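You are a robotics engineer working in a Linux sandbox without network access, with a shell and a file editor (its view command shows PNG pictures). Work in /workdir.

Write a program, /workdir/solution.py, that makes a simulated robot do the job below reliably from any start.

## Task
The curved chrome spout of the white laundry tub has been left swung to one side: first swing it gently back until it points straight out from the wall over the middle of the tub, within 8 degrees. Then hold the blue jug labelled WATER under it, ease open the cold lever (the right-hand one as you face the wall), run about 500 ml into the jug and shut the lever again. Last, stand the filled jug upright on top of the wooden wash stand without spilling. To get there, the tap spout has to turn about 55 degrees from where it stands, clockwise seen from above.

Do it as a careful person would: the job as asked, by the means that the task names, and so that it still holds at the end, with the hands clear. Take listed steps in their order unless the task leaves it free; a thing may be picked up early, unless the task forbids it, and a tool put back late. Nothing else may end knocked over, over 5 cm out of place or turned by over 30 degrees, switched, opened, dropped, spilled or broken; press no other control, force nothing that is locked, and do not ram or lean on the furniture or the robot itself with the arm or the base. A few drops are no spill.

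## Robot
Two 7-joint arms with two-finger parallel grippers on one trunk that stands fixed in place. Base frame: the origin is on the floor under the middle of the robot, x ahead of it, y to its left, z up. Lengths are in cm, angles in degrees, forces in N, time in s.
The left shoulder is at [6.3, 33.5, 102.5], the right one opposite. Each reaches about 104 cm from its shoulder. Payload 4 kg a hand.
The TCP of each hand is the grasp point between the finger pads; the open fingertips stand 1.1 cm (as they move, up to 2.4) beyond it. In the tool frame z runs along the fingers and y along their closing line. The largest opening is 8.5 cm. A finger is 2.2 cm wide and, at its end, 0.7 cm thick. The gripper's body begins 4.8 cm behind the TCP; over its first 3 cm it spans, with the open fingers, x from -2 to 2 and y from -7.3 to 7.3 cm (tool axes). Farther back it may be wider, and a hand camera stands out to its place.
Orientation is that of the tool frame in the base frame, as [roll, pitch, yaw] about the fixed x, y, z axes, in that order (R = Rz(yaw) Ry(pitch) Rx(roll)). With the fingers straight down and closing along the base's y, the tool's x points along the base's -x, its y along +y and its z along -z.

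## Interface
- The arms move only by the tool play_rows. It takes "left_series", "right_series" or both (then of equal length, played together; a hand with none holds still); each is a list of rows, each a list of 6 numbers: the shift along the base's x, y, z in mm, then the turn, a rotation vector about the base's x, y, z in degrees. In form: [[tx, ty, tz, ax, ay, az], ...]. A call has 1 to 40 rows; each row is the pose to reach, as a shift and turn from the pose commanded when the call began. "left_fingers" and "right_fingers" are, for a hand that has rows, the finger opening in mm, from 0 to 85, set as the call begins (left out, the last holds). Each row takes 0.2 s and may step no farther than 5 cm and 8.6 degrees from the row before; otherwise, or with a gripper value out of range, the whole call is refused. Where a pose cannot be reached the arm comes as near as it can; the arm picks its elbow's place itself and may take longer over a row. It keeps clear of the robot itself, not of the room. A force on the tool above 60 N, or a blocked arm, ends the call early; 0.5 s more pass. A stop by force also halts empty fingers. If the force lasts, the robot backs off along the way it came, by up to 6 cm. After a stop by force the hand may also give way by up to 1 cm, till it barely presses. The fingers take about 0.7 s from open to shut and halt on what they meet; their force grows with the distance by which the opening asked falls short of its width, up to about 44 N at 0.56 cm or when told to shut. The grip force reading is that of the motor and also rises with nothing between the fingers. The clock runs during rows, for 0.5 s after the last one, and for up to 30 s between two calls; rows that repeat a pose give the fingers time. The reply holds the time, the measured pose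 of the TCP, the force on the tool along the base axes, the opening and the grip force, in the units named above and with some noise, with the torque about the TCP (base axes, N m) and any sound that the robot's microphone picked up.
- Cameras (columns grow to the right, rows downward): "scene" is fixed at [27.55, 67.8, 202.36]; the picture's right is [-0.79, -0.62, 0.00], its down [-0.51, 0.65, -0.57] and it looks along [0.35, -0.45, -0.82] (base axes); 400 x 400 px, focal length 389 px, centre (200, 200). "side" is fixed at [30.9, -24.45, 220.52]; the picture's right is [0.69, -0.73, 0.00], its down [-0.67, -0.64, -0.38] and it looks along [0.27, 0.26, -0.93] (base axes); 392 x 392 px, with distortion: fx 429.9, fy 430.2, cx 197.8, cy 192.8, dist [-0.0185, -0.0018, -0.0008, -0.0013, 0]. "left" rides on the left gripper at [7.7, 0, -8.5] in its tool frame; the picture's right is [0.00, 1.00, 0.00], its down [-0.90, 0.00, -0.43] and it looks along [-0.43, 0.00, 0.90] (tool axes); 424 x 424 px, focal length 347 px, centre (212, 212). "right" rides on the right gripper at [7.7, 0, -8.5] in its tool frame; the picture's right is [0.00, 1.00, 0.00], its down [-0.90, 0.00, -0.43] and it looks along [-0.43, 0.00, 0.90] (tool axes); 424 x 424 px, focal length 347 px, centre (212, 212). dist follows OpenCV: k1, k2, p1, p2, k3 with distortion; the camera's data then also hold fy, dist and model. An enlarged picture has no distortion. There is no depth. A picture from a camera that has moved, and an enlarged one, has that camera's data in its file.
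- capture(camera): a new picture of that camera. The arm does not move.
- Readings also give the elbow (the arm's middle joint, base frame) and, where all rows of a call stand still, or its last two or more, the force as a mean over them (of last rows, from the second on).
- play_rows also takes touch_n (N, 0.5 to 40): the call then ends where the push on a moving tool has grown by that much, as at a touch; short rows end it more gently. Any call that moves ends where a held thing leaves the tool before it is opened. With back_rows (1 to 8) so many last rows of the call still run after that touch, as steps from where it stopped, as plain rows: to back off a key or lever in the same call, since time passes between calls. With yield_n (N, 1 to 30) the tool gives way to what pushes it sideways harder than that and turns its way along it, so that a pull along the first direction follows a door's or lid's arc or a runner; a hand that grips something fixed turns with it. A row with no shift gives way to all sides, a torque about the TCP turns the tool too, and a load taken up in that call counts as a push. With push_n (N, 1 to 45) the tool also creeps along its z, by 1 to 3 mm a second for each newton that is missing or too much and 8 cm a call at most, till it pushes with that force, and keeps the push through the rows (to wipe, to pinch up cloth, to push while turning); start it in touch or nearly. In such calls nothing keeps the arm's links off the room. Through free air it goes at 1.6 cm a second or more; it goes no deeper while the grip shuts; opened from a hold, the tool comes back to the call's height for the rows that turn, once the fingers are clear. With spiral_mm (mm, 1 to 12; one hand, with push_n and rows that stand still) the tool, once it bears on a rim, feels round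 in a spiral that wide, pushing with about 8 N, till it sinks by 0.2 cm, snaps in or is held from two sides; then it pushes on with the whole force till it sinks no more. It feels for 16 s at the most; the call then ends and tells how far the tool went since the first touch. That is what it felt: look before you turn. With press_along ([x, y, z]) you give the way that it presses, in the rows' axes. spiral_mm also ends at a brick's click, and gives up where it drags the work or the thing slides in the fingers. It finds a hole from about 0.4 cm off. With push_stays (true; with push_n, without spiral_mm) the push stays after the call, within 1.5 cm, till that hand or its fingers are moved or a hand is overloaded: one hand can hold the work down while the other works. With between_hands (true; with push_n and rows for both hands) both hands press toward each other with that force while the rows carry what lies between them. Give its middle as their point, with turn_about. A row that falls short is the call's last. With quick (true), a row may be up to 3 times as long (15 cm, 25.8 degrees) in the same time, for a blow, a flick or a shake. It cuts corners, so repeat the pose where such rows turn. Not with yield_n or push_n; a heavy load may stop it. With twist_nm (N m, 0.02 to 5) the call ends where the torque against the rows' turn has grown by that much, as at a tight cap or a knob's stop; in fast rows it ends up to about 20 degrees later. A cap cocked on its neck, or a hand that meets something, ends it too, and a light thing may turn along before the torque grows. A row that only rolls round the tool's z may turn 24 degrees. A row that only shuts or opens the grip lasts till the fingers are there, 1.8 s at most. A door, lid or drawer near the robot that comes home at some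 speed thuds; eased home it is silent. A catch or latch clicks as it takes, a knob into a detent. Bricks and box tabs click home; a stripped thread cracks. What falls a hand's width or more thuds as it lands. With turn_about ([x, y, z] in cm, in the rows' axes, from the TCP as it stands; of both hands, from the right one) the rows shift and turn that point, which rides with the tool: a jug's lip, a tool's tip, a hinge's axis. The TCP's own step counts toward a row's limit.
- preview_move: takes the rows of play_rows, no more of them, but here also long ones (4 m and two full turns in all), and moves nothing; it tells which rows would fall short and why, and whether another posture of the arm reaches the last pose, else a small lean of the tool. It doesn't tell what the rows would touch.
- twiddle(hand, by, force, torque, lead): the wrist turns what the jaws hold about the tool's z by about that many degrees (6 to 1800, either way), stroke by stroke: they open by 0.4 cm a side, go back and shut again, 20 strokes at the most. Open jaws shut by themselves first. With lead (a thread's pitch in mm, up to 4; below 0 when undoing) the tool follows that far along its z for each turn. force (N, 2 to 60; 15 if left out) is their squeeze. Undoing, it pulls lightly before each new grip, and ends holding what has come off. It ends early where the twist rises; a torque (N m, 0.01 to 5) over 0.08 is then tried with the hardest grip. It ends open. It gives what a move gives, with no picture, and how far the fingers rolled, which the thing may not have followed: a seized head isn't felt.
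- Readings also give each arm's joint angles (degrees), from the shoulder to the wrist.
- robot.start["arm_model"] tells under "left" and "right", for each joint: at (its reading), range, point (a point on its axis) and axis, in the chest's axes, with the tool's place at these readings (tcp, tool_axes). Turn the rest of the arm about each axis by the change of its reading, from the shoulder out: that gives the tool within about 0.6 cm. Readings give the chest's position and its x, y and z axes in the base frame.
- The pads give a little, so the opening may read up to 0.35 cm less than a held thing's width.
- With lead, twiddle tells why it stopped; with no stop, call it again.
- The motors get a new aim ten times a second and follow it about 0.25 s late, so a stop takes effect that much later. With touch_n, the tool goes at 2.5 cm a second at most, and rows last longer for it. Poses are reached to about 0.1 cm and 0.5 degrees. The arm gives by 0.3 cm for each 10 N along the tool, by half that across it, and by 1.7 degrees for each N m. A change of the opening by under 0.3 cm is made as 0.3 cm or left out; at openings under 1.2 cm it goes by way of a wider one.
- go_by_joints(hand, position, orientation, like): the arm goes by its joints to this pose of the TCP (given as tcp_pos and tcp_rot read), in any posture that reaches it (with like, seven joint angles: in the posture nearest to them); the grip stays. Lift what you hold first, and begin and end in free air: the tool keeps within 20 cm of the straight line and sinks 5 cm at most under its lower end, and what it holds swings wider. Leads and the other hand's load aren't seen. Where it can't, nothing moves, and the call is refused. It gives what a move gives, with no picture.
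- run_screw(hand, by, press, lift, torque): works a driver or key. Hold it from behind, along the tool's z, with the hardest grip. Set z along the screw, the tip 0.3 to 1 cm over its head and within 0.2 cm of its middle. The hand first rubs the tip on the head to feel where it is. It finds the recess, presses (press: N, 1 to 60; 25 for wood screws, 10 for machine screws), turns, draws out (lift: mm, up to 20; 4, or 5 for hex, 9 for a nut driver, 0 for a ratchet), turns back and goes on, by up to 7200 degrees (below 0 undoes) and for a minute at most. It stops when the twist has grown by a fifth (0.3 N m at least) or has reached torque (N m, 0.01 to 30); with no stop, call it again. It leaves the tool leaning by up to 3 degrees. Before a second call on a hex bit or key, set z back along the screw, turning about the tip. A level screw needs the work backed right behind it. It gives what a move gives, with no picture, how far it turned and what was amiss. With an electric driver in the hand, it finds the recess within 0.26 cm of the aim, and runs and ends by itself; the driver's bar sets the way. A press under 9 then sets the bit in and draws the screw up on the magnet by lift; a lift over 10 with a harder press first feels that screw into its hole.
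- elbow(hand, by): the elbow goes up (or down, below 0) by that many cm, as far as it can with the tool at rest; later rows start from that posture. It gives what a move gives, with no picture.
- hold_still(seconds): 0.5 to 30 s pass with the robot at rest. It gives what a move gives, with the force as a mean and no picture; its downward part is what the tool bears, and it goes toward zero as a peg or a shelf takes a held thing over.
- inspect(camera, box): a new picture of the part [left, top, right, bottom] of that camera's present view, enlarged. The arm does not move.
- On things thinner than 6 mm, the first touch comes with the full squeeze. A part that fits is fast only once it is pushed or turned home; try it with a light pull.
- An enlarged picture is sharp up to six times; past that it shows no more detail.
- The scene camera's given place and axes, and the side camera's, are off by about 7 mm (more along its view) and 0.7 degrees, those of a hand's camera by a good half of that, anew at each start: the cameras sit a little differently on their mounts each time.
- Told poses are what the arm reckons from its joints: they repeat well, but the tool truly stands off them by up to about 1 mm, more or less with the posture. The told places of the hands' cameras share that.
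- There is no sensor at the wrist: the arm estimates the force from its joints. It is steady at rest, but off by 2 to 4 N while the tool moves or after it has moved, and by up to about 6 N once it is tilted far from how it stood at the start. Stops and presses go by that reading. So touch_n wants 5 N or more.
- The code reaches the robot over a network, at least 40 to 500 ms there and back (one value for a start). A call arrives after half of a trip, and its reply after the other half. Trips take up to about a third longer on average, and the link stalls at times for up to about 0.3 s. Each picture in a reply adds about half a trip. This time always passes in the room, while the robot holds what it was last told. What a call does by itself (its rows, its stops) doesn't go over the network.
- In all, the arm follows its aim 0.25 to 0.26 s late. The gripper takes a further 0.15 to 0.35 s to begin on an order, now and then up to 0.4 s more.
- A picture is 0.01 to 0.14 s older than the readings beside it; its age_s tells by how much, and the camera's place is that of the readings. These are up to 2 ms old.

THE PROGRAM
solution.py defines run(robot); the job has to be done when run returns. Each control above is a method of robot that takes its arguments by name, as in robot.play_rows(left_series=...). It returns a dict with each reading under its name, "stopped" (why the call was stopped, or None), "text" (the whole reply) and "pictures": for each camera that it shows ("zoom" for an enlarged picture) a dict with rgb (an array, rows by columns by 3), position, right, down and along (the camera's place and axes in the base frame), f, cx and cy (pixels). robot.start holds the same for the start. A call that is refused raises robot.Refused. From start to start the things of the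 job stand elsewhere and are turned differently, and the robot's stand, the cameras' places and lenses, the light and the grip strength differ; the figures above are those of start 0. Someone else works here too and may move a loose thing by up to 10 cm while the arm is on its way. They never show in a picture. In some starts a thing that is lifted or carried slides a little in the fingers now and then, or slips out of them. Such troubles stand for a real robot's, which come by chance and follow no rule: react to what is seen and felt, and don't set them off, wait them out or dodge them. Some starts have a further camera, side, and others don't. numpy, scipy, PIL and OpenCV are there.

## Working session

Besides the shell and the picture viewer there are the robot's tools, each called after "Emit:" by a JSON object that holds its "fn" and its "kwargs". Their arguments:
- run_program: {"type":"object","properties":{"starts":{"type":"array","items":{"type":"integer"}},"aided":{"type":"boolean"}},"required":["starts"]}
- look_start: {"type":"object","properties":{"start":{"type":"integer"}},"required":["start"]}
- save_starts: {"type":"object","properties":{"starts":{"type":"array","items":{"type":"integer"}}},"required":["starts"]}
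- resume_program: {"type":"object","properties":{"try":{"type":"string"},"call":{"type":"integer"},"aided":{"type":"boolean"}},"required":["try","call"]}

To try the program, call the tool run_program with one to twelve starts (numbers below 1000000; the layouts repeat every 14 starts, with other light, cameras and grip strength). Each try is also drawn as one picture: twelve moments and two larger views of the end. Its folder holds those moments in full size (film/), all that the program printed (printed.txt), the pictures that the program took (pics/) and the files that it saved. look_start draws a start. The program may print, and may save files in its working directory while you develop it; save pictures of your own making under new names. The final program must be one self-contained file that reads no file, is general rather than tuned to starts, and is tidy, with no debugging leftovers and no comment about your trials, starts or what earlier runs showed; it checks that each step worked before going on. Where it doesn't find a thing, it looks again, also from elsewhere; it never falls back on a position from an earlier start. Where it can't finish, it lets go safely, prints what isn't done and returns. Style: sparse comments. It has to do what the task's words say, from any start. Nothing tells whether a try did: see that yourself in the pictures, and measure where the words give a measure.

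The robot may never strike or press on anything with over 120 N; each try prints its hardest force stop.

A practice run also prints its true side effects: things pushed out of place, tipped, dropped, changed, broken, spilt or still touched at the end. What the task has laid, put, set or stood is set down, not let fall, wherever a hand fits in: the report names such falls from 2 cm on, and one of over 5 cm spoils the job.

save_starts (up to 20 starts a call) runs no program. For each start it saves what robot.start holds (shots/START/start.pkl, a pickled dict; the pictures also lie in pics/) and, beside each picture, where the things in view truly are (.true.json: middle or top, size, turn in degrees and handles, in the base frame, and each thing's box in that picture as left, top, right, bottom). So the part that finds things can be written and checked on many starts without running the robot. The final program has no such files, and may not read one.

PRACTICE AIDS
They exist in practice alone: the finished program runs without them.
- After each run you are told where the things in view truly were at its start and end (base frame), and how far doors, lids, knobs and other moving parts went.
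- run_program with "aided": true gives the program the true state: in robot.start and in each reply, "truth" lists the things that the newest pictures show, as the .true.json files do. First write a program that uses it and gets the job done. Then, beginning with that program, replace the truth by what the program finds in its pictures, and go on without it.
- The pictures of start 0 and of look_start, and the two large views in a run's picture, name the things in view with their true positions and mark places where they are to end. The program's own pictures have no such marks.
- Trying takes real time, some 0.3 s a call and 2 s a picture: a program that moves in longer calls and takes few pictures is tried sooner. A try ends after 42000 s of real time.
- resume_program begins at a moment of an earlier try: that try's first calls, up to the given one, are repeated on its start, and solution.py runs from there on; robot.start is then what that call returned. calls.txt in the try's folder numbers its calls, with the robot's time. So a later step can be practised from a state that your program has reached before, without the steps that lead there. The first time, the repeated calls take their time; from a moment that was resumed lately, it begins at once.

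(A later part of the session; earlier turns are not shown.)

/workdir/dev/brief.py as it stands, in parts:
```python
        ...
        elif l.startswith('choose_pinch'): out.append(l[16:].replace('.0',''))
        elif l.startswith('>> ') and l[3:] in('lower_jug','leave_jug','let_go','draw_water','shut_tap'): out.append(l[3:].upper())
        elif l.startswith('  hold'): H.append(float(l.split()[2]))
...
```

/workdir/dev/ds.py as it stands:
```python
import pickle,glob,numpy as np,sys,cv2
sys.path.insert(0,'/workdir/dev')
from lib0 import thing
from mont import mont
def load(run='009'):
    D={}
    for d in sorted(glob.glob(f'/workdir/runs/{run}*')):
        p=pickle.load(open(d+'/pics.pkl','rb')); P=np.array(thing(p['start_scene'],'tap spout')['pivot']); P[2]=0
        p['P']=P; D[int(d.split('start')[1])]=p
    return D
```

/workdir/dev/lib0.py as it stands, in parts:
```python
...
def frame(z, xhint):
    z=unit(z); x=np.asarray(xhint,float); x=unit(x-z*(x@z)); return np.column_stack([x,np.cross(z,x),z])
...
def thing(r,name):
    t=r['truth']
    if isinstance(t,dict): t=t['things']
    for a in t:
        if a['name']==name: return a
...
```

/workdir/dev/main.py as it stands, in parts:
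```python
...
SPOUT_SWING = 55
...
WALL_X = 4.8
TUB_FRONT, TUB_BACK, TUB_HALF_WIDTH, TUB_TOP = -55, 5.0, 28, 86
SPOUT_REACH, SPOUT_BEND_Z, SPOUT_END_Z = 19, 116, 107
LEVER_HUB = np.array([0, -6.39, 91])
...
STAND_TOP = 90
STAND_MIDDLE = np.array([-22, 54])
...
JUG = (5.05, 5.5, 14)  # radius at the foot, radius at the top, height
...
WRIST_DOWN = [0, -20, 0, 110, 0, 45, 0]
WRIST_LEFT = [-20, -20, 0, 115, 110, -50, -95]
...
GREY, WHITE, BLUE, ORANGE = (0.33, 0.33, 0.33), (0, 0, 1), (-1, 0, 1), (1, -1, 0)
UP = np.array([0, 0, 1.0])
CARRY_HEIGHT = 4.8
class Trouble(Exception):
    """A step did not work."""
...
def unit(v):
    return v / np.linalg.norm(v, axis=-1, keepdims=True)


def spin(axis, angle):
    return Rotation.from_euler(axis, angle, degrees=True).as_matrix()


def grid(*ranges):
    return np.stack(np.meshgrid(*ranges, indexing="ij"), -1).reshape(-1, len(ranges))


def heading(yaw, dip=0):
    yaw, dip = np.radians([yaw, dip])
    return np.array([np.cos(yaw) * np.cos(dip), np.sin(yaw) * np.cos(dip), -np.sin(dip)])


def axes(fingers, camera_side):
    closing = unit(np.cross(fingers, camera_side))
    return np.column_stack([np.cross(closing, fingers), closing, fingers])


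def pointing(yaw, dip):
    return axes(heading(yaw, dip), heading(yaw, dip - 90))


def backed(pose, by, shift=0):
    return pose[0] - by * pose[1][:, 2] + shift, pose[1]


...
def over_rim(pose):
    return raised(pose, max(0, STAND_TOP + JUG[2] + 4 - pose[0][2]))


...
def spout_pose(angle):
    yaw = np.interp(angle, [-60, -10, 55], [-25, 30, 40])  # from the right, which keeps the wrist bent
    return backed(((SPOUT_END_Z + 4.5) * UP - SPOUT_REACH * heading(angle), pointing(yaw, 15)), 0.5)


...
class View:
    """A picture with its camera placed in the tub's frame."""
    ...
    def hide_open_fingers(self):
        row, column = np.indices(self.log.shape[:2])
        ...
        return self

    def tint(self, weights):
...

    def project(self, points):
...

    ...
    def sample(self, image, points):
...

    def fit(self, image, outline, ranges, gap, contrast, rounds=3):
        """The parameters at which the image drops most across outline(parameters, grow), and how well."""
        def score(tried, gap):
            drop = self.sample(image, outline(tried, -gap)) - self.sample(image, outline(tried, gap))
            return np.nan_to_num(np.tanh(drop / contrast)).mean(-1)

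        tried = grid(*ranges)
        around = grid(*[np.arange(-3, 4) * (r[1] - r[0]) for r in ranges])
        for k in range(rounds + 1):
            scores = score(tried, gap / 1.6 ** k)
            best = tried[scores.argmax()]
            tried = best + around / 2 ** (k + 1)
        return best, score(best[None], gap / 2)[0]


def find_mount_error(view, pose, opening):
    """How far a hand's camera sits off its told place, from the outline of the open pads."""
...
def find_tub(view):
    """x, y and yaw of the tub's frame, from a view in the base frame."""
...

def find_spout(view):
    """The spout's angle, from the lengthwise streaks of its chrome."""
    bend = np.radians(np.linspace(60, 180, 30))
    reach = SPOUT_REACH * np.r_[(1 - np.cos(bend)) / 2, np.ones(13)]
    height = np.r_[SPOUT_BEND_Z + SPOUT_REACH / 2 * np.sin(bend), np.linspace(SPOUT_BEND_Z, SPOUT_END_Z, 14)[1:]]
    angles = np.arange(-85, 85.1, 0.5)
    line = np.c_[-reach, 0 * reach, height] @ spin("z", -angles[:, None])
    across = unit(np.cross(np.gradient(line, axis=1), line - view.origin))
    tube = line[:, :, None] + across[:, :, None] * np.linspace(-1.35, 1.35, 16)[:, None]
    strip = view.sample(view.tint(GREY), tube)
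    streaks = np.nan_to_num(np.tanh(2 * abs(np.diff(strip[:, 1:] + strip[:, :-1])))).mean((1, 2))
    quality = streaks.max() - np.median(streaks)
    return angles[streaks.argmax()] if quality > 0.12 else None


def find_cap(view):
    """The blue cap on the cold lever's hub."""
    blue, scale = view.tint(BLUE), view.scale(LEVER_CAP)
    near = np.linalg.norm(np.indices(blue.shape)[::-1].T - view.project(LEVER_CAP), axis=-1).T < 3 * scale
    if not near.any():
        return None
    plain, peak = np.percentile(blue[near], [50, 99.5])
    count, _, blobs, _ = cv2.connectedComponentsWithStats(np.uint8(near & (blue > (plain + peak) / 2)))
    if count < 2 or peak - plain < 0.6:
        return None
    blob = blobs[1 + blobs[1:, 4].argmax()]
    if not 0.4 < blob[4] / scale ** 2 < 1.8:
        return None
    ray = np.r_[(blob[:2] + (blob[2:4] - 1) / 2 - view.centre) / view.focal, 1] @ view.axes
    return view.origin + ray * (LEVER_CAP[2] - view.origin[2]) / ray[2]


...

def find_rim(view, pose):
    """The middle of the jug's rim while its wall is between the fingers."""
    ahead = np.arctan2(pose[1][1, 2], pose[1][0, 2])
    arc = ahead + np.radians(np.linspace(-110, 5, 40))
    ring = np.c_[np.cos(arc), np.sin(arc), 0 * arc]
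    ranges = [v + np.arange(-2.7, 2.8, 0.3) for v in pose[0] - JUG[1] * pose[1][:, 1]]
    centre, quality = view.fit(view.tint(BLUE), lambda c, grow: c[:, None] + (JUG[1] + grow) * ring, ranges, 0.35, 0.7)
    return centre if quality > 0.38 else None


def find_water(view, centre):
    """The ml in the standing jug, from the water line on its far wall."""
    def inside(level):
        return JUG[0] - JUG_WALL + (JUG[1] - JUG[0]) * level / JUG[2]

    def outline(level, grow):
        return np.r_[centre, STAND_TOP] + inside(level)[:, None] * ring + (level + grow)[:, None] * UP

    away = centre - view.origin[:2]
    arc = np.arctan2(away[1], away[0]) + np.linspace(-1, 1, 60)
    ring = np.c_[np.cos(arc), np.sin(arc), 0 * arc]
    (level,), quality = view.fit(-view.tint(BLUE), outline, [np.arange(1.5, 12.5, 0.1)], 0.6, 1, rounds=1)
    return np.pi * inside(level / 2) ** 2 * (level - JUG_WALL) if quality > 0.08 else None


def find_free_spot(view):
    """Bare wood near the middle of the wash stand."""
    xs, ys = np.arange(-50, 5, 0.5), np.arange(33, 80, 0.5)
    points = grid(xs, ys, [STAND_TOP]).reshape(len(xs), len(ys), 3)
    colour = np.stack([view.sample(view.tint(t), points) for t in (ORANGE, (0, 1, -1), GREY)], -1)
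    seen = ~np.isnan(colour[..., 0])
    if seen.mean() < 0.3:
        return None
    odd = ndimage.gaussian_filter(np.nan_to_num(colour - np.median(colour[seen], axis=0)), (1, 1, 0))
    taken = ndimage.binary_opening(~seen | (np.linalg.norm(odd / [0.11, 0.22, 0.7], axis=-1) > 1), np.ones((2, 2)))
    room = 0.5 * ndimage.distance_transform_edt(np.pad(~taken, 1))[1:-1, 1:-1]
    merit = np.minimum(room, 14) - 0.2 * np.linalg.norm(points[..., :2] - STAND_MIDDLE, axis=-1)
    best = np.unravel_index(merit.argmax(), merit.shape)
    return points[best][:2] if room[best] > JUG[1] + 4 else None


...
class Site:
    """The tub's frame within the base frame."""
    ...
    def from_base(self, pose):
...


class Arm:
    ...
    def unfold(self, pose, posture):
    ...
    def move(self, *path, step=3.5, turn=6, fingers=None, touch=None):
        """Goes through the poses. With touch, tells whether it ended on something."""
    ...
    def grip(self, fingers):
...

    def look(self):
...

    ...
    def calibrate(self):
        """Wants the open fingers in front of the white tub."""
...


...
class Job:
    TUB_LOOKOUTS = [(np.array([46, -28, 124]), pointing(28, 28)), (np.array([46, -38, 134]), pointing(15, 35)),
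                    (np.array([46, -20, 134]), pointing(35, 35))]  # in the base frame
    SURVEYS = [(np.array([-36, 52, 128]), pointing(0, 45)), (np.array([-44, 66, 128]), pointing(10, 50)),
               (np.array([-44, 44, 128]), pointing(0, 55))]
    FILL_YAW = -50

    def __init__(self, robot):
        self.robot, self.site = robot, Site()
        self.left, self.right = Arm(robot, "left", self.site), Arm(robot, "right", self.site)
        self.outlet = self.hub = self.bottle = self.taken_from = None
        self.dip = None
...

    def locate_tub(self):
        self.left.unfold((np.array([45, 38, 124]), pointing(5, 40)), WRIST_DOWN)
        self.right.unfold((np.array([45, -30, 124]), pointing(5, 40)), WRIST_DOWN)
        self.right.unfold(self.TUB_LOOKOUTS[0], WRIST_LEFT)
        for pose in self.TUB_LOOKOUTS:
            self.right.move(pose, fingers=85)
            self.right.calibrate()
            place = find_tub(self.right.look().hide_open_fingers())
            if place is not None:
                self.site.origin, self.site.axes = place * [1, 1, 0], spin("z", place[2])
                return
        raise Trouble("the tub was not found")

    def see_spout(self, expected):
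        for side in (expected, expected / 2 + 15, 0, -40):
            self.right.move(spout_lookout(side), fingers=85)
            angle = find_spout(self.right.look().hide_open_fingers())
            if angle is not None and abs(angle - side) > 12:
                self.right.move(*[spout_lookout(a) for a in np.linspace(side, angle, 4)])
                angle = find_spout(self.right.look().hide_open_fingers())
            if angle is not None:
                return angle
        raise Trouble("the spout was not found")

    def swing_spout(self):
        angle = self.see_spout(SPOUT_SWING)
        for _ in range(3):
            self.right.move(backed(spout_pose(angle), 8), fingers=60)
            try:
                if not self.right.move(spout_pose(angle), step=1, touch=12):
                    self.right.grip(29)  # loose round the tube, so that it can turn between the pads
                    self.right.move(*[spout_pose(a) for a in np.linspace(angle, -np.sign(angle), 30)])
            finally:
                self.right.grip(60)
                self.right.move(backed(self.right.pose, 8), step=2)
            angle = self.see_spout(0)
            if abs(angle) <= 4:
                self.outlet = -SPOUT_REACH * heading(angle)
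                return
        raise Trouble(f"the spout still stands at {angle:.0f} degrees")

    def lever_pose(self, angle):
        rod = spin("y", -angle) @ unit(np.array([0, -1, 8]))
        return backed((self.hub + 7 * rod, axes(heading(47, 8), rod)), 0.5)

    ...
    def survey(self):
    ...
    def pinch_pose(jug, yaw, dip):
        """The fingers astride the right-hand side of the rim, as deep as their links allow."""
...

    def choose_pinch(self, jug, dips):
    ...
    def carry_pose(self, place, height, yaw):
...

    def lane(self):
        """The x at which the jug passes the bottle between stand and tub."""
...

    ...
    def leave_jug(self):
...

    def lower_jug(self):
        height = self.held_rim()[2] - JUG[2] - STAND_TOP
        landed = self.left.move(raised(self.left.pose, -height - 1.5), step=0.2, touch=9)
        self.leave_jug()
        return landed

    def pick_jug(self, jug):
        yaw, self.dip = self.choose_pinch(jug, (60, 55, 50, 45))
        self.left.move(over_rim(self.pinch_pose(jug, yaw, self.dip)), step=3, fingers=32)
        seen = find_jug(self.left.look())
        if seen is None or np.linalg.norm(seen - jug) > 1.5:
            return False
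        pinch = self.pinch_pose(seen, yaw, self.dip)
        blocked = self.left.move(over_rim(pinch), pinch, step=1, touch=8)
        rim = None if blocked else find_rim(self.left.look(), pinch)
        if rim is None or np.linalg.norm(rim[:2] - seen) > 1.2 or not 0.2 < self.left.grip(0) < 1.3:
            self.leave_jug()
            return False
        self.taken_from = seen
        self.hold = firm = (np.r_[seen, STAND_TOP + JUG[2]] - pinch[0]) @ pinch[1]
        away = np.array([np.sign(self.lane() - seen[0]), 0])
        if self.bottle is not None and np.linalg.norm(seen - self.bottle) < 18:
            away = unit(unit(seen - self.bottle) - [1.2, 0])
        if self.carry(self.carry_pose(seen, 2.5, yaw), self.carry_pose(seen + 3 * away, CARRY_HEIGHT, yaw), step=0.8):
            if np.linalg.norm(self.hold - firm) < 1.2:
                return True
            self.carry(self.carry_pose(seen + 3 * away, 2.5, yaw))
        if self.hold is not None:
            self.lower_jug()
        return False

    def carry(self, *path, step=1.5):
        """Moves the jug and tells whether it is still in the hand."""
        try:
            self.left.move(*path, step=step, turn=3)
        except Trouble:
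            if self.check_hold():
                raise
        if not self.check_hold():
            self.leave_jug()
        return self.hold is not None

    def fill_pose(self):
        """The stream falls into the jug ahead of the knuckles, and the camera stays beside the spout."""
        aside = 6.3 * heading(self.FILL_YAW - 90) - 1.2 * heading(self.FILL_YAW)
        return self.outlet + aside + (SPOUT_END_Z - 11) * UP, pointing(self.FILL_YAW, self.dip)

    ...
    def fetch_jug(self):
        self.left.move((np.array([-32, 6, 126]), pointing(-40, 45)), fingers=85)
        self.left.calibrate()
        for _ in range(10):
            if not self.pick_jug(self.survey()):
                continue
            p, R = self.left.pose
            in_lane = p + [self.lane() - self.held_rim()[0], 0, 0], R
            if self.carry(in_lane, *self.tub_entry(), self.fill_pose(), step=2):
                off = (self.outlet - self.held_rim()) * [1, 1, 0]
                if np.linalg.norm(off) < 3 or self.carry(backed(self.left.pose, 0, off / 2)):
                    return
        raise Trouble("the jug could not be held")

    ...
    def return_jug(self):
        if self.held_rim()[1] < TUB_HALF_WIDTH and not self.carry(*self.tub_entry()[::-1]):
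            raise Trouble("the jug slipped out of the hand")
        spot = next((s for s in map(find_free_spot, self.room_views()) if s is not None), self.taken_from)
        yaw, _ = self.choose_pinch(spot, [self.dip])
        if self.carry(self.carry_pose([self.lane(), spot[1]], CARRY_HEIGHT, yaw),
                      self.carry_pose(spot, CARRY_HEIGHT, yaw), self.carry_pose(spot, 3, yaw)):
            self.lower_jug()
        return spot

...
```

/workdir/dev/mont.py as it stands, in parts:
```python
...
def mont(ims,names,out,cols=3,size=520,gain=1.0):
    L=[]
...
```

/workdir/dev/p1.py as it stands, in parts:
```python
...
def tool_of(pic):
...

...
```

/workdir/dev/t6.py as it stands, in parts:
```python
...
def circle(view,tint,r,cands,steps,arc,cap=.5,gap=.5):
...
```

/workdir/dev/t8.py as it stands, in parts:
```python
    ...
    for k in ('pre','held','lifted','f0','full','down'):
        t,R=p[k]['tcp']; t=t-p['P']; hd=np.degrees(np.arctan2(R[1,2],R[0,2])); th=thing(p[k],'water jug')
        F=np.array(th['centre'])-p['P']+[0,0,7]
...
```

View /workdir/runs/011_start113/film.png

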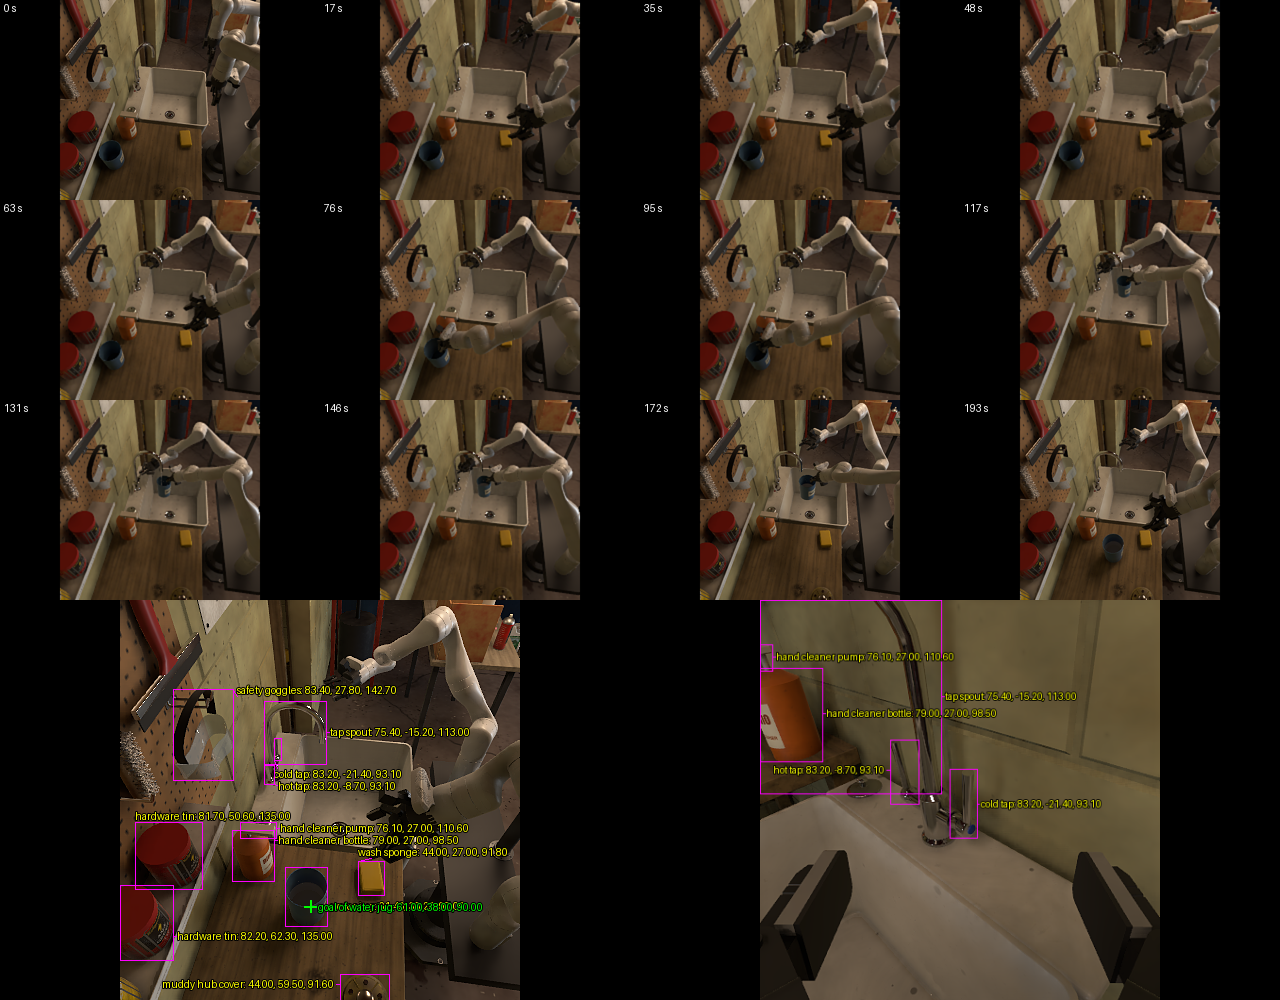

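```bash
cd /workdir; sed -n '/>> fill_jug/,/>> stand_jug/p' runs/011_start118/log.txt | cut -c1-110 | grep -v '^fit\|pic \|check_hold' | awk '/^  hold/{printf "%s ",$3;next}{print}'; sed -n '/>> fill_jug/,/>> stand_jug/p' runs/011_start113/log.txt | cut -c1-110 | grep  '^   r'
cat > dev/t12.py <<'E'
from ds import *
import main as M, ast
def calls(d):
    pics=pickle.load(open(d+'/pics.pkl','rb')); S=M.Site(); err={'left':np.zeros(3),'right':np.zeros(3)}; out=[]
    for l in open(d+'/log.txt'):
        if l.startswith('  pic'): p=pics[int(l.split()[1])]; v=M.View(p,S,err.get(p['cam'],np.zeros(3))); v.rgb=p['rgb']; v.pic=p
        if l.startswith('find_'):
            n,x=l.split(' -> '); x=ast.literal_eval(x); out.append((n,x,v))
            if n=='find_mount_error' and x[1]>.4: err[p['cam']]=err[p['cam']]+x[0]
            if n=='find_tub': S.origin=np.array([x[0],x[1],0]); S.axes=M.spin('z',x[2])
    return out,S
def draw(v,pts,z=2):
    im=cv2.resize(np.clip(v.rgb*1.3,0,255).astype(np.uint8),None,fx=z,fy=z,interpolation=cv2.INTER_CUBIC)
    for u in (v.project(pts.reshape(-1,3))+.5)*z:
        if abs(u).max()<5000: cv2.circle(im,(int(u[0]),int(u[1])),2,(0,255,0),-1)
    return im
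def spout(v,a):
    bend = np.radians(np.linspace(0, 180, 30)); reach = 19 * np.r_[np.zeros(10),(1 - np.cos(bend)) / 2, np.ones(13)]
    height = np.r_[np.linspace(95,115,10),116 + 9.5 * np.sin(bend), np.linspace(116,107, 14)[1:]]
    line = np.c_[-reach, 0 * reach, height] @ M.spin("z", -a); ac=M.unit(np.cross(np.gradient(line, axis=0), line - v.origin))
    return np.r_[line+1.15*ac,line-1.15*ac]
def ring(c,r): a=np.linspace(0,6.28,90); return c+r*np.c_[np.cos(a),np.sin(a),0*a]
if __name__=='__main__':
    ims=[]
    C,S=calls('runs/011_start125')
    for n,x,v in C:
        if n=='find_tub': ims.append(draw(v,np.array([(a,b,86) for a in np.arange(-55,5.1,2) for b in (-28,28)]+[(5,b,86) for b in range(-28,28,2)])@S.axes.T+S.origin))
        if n=='find_spout': ims.append(draw(v,spout(v,x)))
    C,S=calls('runs/011_start113')
    ims+=[draw(v,ring(np.array(x),5.5)) for n,x,v in C if n=='find_rim'][1:6:2]
    mont(ims,'abcdef','v/m.png',3,600)
E
python dev/t12.py
```

```text
>> fill_jug
   r 82.0 [87.4, -28.4, 99.1] F [3.9, -1.7, -2.8] o 3.52 0.1 J [-15, 63, 4, 63, 78, -66, -59]  
   r 85.9 [92.9, -22.6, 98.0] F [1.9, -2.5, -2.4] o 3.52 0.0 J [-9, 69, 4, 49, 78, -59, -66]  
   r 87.4 [92.9, -22.7, 98.0] F [4.1, -2.7, -2.1] o 1.28 35.1 J [-9, 69, 4, 49, 78, -59, -66]  
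>> draw_water
-1    r 92.2 [89.6, -22.6, 97.2] F [12.0, -1.7, -1.5] o 1.28 34.7 J [-9, 66, 4, 61, 74, -62, -34]  
-12 17 57 97 136 173 211 250 294 332    r 114.4 [92.9, -22.7, 98.0] F [-17.2, -2.5, -1.7] o 1.36 34.6 J [-9, 70, 4, 49, 79, -59, -69]  
draw_water -> 505.85
>> shut_tap
   r 116.7 [92.9, -22.7, 98.0] F [0.8, -1.1, -2.4] o 4.04 0.0 J [-9, 69, 4, 49, 78, -59, -68]  
   r 118.6 [88.0, -28.4, 99.1] F [1.9, 0.0, -1.3] o 4.04 0.0 J [-15, 63, 3, 61, 79, -65, -64]  
325 325 325 326 find_rim -> [-21.0, -0.8, 97.09]
   hold [0.44, -4.77, -1.0]
   r 134.6 [75.3, -41.0, 108.8] F [2.4, -1.6, -2.2] o 8.53 0.0 J [-29, 47, 6, 77, 87, -80, -62]  
>> stand_jug
   r 113.5 [77.5, -28.4, 99.2] F [-6.3, 1.2, -1.3] o 3.53 0.0 J [-12, 53, 13, 88, 70, -76, -46]  
   r 117.4 [83.0, -22.6, 98.0] F [-7.8, -0.7, -2.2] o 3.53 0.0 J [-6, 58, 10, 79, 67, -69, -49]  
   r 119.4 [83.0, -22.6, 98.1] F [-8.9, 0.3, -2.1] o 1.29 44.0 J [-6, 58, 10, 79, 67, -69, -49]  
   r 124.3 [79.7, -22.5, 97.3] F [-1.1, 3.2, -0.2] o 1.29 44.0 J [-5, 56, 14, 87, 64, -74, -21]  
   r 145.9 [83.0, -22.6, 98.0] F [-25.6, 1.4, 1.3] o 1.32 43.8 J [-6, 57, 10, 79, 67, -68, -51]  
   r 148.9 [83.0, -22.5, 98.0] F [-6.8, 0.4, 0.2] o 3.99 0.1 J [-7, 58, 10, 79, 67, -68, -52]  
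   r 151.0 [78.1, -28.4, 99.2] F [-7.1, 0.9, -0.6] o 3.99 0.1 J [-13, 54, 11, 87, 72, -75, -50]  
   r 167.3 [65.4, -41.0, 108.8] F [-5.4, 1.8, -2.0] o 8.51 0.1 J [-27, 40, 17, 96, 86, -90, -51]  
```

View /workdir/v/m.png

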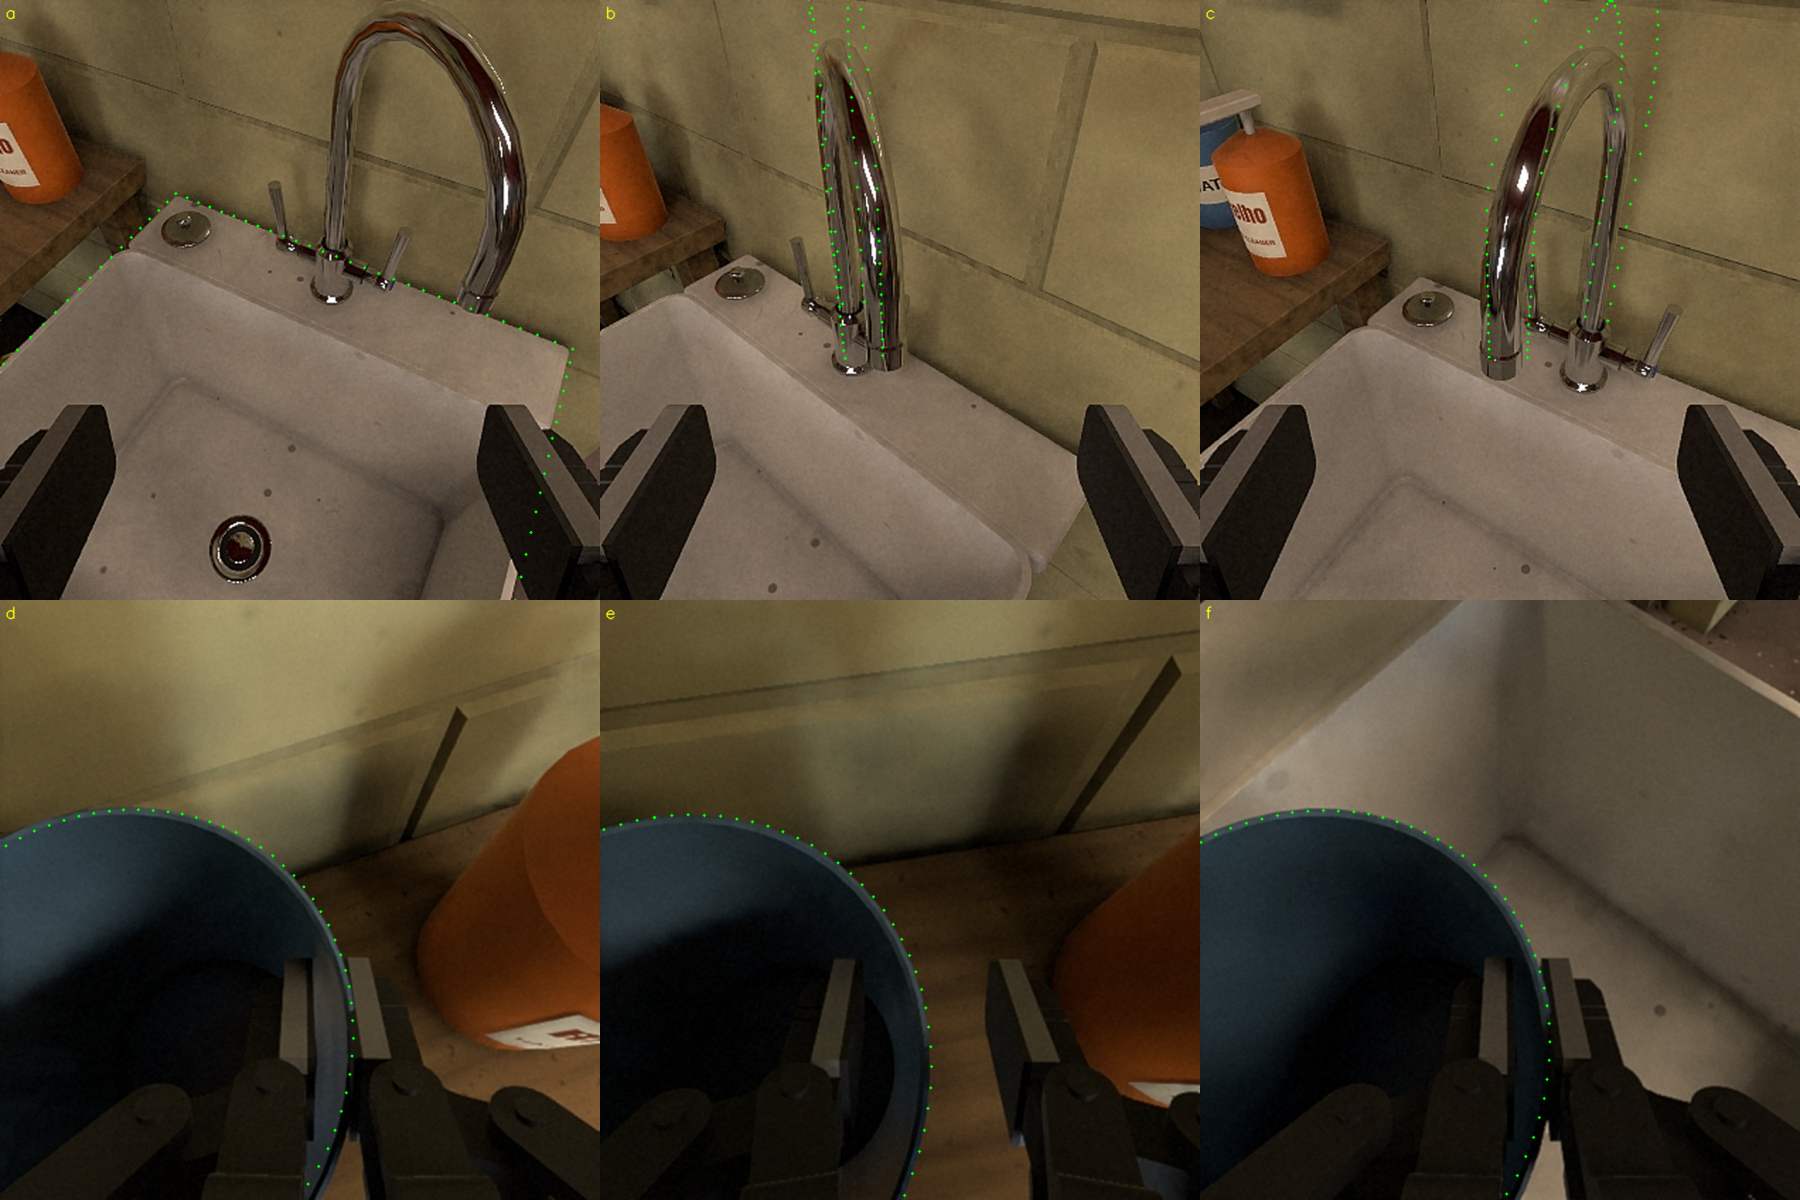

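```bash
cd /workdir; cat > dev/t13.py <<'E'
from ds import *
import main as M
from p1 import tool_of
D=load(); rs=np.arange(-4,24,.04); zs=np.arange(130,102,-.04); acc=0
for s,p in D.items():
    S=M.Site(); S.origin=p['P']; e,q=M.find_mount_error(M.View(p['A'],S),S.from_base(tool_of(p['A'])),8.51)
    v=M.View(p['A'],S,e); G=M.grid(zs,rs); pts=-G[:,1:]*M.heading(55)+G[:,:1]*M.UP
    uv=np.float32(v.project(pts)).reshape(len(zs),len(rs),2); acc=acc+cv2.remap(p['A']['rgb'],uv[...,0],uv[...,1],cv2.INTER_CUBIC)/12.
im=np.clip(acc*1.4,0,255).astype(np.uint8)
for r in range(-4,24,2):
    for z in range(102,130,2): cv2.circle(im,(int((r+4)/.04),int((130-z)/.04)),3 if z%10==0 and r%10==0 else 1,(255,0,0),-1)
mont([im],['a'],'v/m.png',1,700)
E
python dev/t13.py
```

```text
(no output)
```

View /workdir/v/m.png

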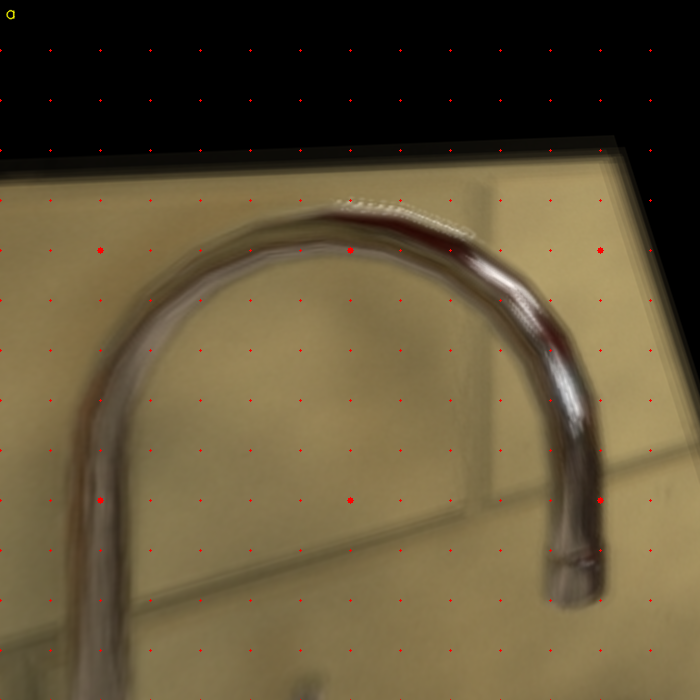

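```bash
cd /workdir; python - <<'E'
s=open('dev/main.py').read()
def rep(a,b):
    global s
    assert s.count(a)==1,(a,s.count(a)); s=s.replace(a,b)
def block(a,b,new):
    global s
    i=s.index(a); j=s.index(b,i); s=s[:i]+new+s[j:]
rep("= 19, 116, 107","= 19, 111.5, 106.3")
rep("(SPOUT_END_Z - 11) * UP","(SPOUT_END_Z - 10.3) * UP")
rep('''        tried = grid(*ranges)
        around = grid(*[np.arange(-3, 4) * (r[1] - r[0]) for r in ranges])
        for k in range(rounds + 1):
            scores = score(tried, gap / 1.6 ** k)
            best = tried[scores.argmax()]
            tried = best + around / 2 ** (k + 1)
''','''        tried = grid(*ranges)
        best = tried[score(tried, gap).argmax()]
        around = grid(*[np.arange(-3, 4) * (r[1] - r[0]) for r in ranges])
        for k in np.repeat(np.arange(1, rounds + 1), 3):
            tried = best + around / 2 ** k
            best = tried[score(tried, gap / 1.6 ** k).argmax()]
''')
block('def find_spout','def find_cap','''def find_spout(view):
    """The spout's angle, from the lengthwise streaks of its chrome."""
    bend = np.radians(np.linspace(80, 180, 24))
    reach = SPOUT_REACH * np.r_[(1 - np.cos(bend)) / 2, np.ones(10)]
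    height = np.r_[SPOUT_BEND_Z + SPOUT_REACH / 2 * np.sin(bend), np.linspace(SPOUT_BEND_Z, SPOUT_END_Z, 11)[1:]]
    angles = np.arange(-85, 85.1, 0.5)
    line = np.c_[-reach, 0 * reach, height] @ spin("z", -angles[:, None])
    across = unit(np.cross(np.gradient(line, axis=1), line - view.origin))
    tube = line[:, :, None] + across[:, :, None] * np.linspace(-1.2, 1.2, 16)[:, None]
    strip = view.sample(view.tint(GREY), tube)
    streaks = np.nan_to_num(np.tanh(3 * abs(np.diff(strip[:, 1:] + strip[:, :-1])))).mean((1, 2))
    streaks = ndimage.gaussian_filter1d(streaks, 2)
    quality = streaks.max() - np.median(streaks)
    return angles[streaks.argmax()] if quality > 0.2 else None


''')
block('def find_rim','def find_water','''def find_rim(view, pose, standing=False):
    """The middle of the jug's rim, with the fingers at or just over its right-hand side."""
    arc = np.arctan2(pose[1][1, 2], pose[1][0, 2]) + np.radians(np.linspace(-125, 25, 50))
    ring = np.c_[np.cos(arc), np.sin(arc), 0 * arc]
    ranges = [v + np.arange(-2.7, 2.8, 0.3) for v in pose[0] - JUG[1] * pose[1][:, 1]]

    def outline(tried, grow):
        centres = np.insert(tried, 2, STAND_TOP + JUG[2], axis=1) if standing else tried
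        return centres[:, None] + (JUG[1] + grow) * ring

    centre, quality = view.fit(view.tint(BLUE), outline, ranges[:2] if standing else ranges, 0.4, 0.7)
    return centre if quality > 0.33 else None


''')
block('    TUB_LOOKOUTS =','    SURVEYS =','')
block('    def locate_tub','    def see_spout','''    def locate_tub(self):
        """Until the tub is found, poses are in the base frame."""
        self.left.unfold((np.array([45, 38, 124]), pointing(5, 40)), WRIST_DOWN)
        lookouts = [(np.array([45, y, 130]), pointing(yaw, 45)) for y, yaw in ((-17, 5), (-32, -5), (-10, 20))]
        self.right.unfold(lookouts[0], WRIST_DOWN)
        for pose in lookouts:
            self.right.move(pose, fingers=85)
            self.right.calibrate()
            place = find_tub(self.right.look().hide_open_fingers())
            if place is not None:
                self.right.unfold((np.array([46, -28, 124]), pointing(28, 28)), WRIST_LEFT)
                self.site.origin, self.site.axes = place * [1, 1, 0], spin("z", place[2])
                return
        raise Trouble("the tub was not found")

''')
block('    def swing_spout','    def lever_pose','''    def swing_spout(self):
        angle = self.see_spout(SPOUT_SWING)
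        for beyond, allowed in ((1, 4), (2, 4), (3, 6.5)):
            self.right.move(backed(spout_pose(angle), 8), fingers=70)
            try:
                if not self.right.move(spout_pose(angle), step=1, touch=12):
                    self.right.grip(27)  # loose round the tube, so that it can turn between the pads
                    self.right.move(*[spout_pose(a) for a in np.linspace(angle, -beyond * np.sign(angle), 30)])
            finally:
                self.right.grip(70)
                self.right.move(backed(self.right.pose, 8, 2 * UP), step=2)
            angle = self.see_spout(0)
            if abs(angle) <= allowed:
                self.outlet = -SPOUT_REACH * heading(angle)
                return
        raise Trouble(f"the spout still stands at {angle:.0f} degrees")

''')
block('    def pick_jug','    def carry(','''    def pinch_jug(self, jug, yaw):
        hover = over_rim(self.pinch_pose(jug, yaw, self.dip))
        self.left.move(hover, step=3, fingers=32)
        seen = find_rim(self.left.look(), hover, standing=True)
        if seen is None or np.linalg.norm(seen - jug) > 1.5:
            return None
        pinch = self.pinch_pose(seen, yaw, self.dip)
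        blocked = self.left.move(over_rim(pinch), pinch, step=1, touch=8)
        rim = None if blocked else find_rim(self.left.look(), pinch, standing=True)
        if rim is None or np.linalg.norm(rim - seen) > 1.2 or not 0.2 < self.left.grip(0) < 1.3:
            self.leave_jug()
            return None
        self.hold = (np.r_[seen, STAND_TOP + JUG[2]] - pinch[0]) @ pinch[1]
        return seen

    def pick_jug(self, may_move_it):
        """Tells whether the jug hangs firmly in the hand. If not, it stands on the wash stand again."""
        jug = self.survey()
        yaw, self.dip = self.choose_pinch(jug, (60, 55, 50, 45))
        # In a tight place the pinch is shallow: the jug is first stood where a deep one fits.
        roomy = find_free_spot(self.left.look(), jug) if self.dip < 55 and may_move_it else None
        jug = self.pinch_jug(jug, yaw)
        if jug is None:
            return False
        self.taken_from, firm = jug, self.hold
        away = np.array([np.sign(self.lane() - jug[0]), 0])
        if self.bottle is not None and np.linalg.norm(jug - self.bottle) < 18:
            away = unit(unit(jug - self.bottle) - [1.2, 0])
        clear = jug + 3 * away
        if not self.carry(self.carry_pose(jug, 2.5, yaw), self.carry_pose(clear, CARRY_HEIGHT, yaw), step=0.8):
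            return False
        if np.linalg.norm(self.hold - firm) > 1.2:
            self.put_down(clear, yaw)
        elif roomy is not None:
            self.put_down(roomy, yaw)
        return self.hold is not None

''')
block('    def lower_jug','    def pinch_jug','''    def put_down(self, spot, yaw):
        if self.carry(self.carry_pose(spot, CARRY_HEIGHT, yaw), self.carry_pose(spot, 3, yaw)):
            landed = self.left.move(self.carry_pose(spot, -2, yaw), step=0.2, touch=9)
            if not landed and self.left.opening > 0.1:
                raise Trouble("the jug did not meet the wash stand")
            self.leave_jug()

''')
rep('''        for _ in range(10):
            if not self.pick_jug(self.survey()):
''','''        for attempt in range(12):
            if not self.pick_jug(may_move_it=attempt < 6):
''')
rep('''        if self.carry(self.carry_pose([self.lane(), spot[1]], CARRY_HEIGHT, yaw),
                      self.carry_pose(spot, CARRY_HEIGHT, yaw), self.carry_pose(spot, 3, yaw)):
            self.lower_jug()
''','''        if self.carry(self.carry_pose([self.lane(), spot[1]], CARRY_HEIGHT, yaw)):
            self.put_down(spot, yaw)
''')
rep('''def find_free_spot(view):
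    """Bare wood near the middle of the wash stand."""''','''def find_free_spot(view, near=STAND_MIDDLE):
    """Bare wood with room for the jug, away from the wall."""''')
rep('''    merit = np.minimum(room, 14) - 0.2 * np.linalg.norm(points[..., :2] - STAND_MIDDLE, axis=-1)
''','''    room[xs > WALL_X - 18] = 0
    merit = np.minimum(room, 14) - 0.2 * np.linalg.norm(points[..., :2] - near, axis=-1)
''')
open('dev/main.py','w').write(s)
t=open('dev/tail.py').read().replace('lower_jug','put_down'); open('dev/tail.py','w').write(t)
t=open('dev/brief.py').read().replace('lower_jug','put_down'); open('dev/brief.py','w').write(t)
E
cat > dev/t14.py <<'E'
from t12 import *
from p1 import tool_of
np.set_printoptions(suppress=True,linewidth=200,precision=2)
src=open('dev/main.py').read().replace('return angles[streaks.argmax()] if quality > 0.2 else None','return np.array([angles[streaks.argmax()],quality])').replace('return centre if quality > 0.33 else None','return np.r_[centre,quality]')
G={}; exec(src,G)
D=load()
for s,p in D.items():
    S=M.Site(); S.origin=p['P']; e,q=M.find_mount_error(M.View(p['A'],S),S.from_base(tool_of(p['A'])),8.51)
    el=max((M.find_mount_error(M.View(p[k],S),S.from_base(p[k]['tcp']),8.51) for k in('end','survey')),key=lambda x:x[1])[0]
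    o=[]
    for k,st in (('hover',1),('pre',1),('lifted',0),('f0',0),('full',0)):
        x=G['find_rim'](M.View(p[k],S,el),S.from_base(p[k]['tcp']),st); F=np.array(thing(p[k],'water jug')['centre'])-p['P']+[0,0,7]; x[:-1]-=F[:len(x)-1]; o.append(x)
    print(s,*[G['find_spout'](M.View(p[k],S,e).hide_open_fingers()) for k in ('A','B','A2')],*o)
for d in sorted(glob.glob('runs/011*')):
    C,S=calls(d); print([G['find_spout'](v.hide_open_fingers()) for n,x,v in C if n=='find_spout'])
E
python dev/t14.py; cat dev/main.py dev/tail.py > solution.py
```

```text
20 [55.5   0.58] [55.    0.44] [1.   0.49] [ 0.14 -0.    0.9 ] [ 0.04 -0.05  0.7 ] [ 0.05  0.09 -0.19  0.68] [-0.55  0.88 -0.28  0.42] [-0.53  0.97 -0.02  0.42]
21 [56.    0.57] [55.    0.46] [1.5 0.5] [-0.04  0.08  0.87] [-0.04  0.11  0.58] [ 0.    0.23 -0.25  0.57] [ 0.17  0.27 -0.48  0.48] [ 0.3   0.42 -0.32  0.42]
22 [54.5   0.57] [55.    0.44] [1.   0.48] [ 0.01 -0.08  0.86] [ 0.11 -0.12  0.64] [0.04 0.11 0.09 0.55] [ 0.07  0.14 -0.01  0.49] [0.09 0.27 0.05 0.49]
23 [53.5   0.56] [54.5   0.43] [0.5  0.44] [ 0.03 -0.13  0.87] [-0.01 -0.09  0.64] [ 0.22  0.55 -1.71  0.51] [-0.19  0.34 -0.19  0.49] [-0.28  0.4  -0.01  0.48]
24 [53.5   0.57] [55.    0.45] [1.   0.48] [ 0.12 -0.03  0.88] [ 0.13 -0.03  0.67] [ 0.17  0.16 -0.38  0.65] [ 0.17  0.12 -0.25  0.46] [ 0.19  0.12 -0.33  0.47]
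25 [56.    0.57] [55.5   0.42] [1.   0.49] [0.09 0.06 0.91] [0.05 0.05 0.7 ] [-0.05  0.22  0.06  0.65] [ 0.14  0.27 -0.11  0.51] [ 0.25  0.38 -0.1   0.52]
26 [57.5   0.56] [56.    0.42] [1.5  0.46] [ 0.07 -0.06  0.89] [ 0.04 -0.09  0.72] [ 0.15  0.14 -0.45  0.73] [ 0.14 -0.03 -0.46  0.55] [ 0.14  0.09 -0.39  0.54]
27 [57.    0.55] [57.    0.56] [1.5  0.49] [ 0.02 -0.07  0.86] [ 0.02 -0.05  0.78] [-0.07  0.17  0.05  0.66] [ 0.15  0.21 -0.17  0.61] [-0.09  0.49  0.25  0.53]
29 [54.    0.56] [54.5   0.43] [0.5  0.48] [ 0.02 -0.08  0.85] [ 0.05 -0.05  0.73] [0.04 0.14 0.07 0.62] [ 0.29  0.06 -0.35  0.6 ] [ 0.29  0.14 -0.27  0.58]
31 [52.    0.55] [54.5   0.46] [0.   0.46] [-0.09 -0.03  0.91] [-0.03 -0.01  0.74] [-0.1   0.2  -0.06  0.72] [ 0.11  0.16 -0.14  0.53] [ 0.16  0.24 -0.14  0.52]
32 [54.5   0.57] [54.5   0.45] [0.  0.5] [0.08 0.01 0.89] [0.07 0.04 0.65] [ 0.03  0.16 -0.21  0.65] [ 0.14  0.15 -0.36  0.49] [ 0.17  0.27 -0.36  0.5 ]
33 [54.    0.55] [55.    0.47] [0.5 0.5] [ 0.   -0.07  0.88] [ 0.04 -0.06  0.65] [ 0.12  0.1  -0.34  0.66] [ 0.07  0.03 -0.39  0.5 ] [ 0.28  0.15 -0.43  0.47]
[array([54.  ,  0.46]), array([0.  , 0.47])]
[array([53.5 ,  0.44]), array([0.  , 0.44])]
[array([55.  ,  0.44]), array([0.  , 0.45])]
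[array([51. ,  0.5]), array([0.  , 0.47])]
```

```bash
cd /workdir; sed -i 's/if quality > 0.2 else None\n\n\ndef find_cap/X/; s/return angles\[streaks.argmax()\] if quality > 0.2 else/return angles[streaks.argmax()] if quality > 0.28 else/; s/self.carry_pose(spot, -2, yaw)/self.carry_pose(spot, -3.5, yaw)/' dev/main.py; grep -n "0.28\|-3.5" dev/main.py; cat dev/main.py dev/tail.py > solution.py
```

```text
207:    return angles[streaks.argmax()] if quality > 0.28 else None
534:            landed = self.left.move(self.carry_pose(spot, -3.5, yaw), step=0.2, touch=9)
```

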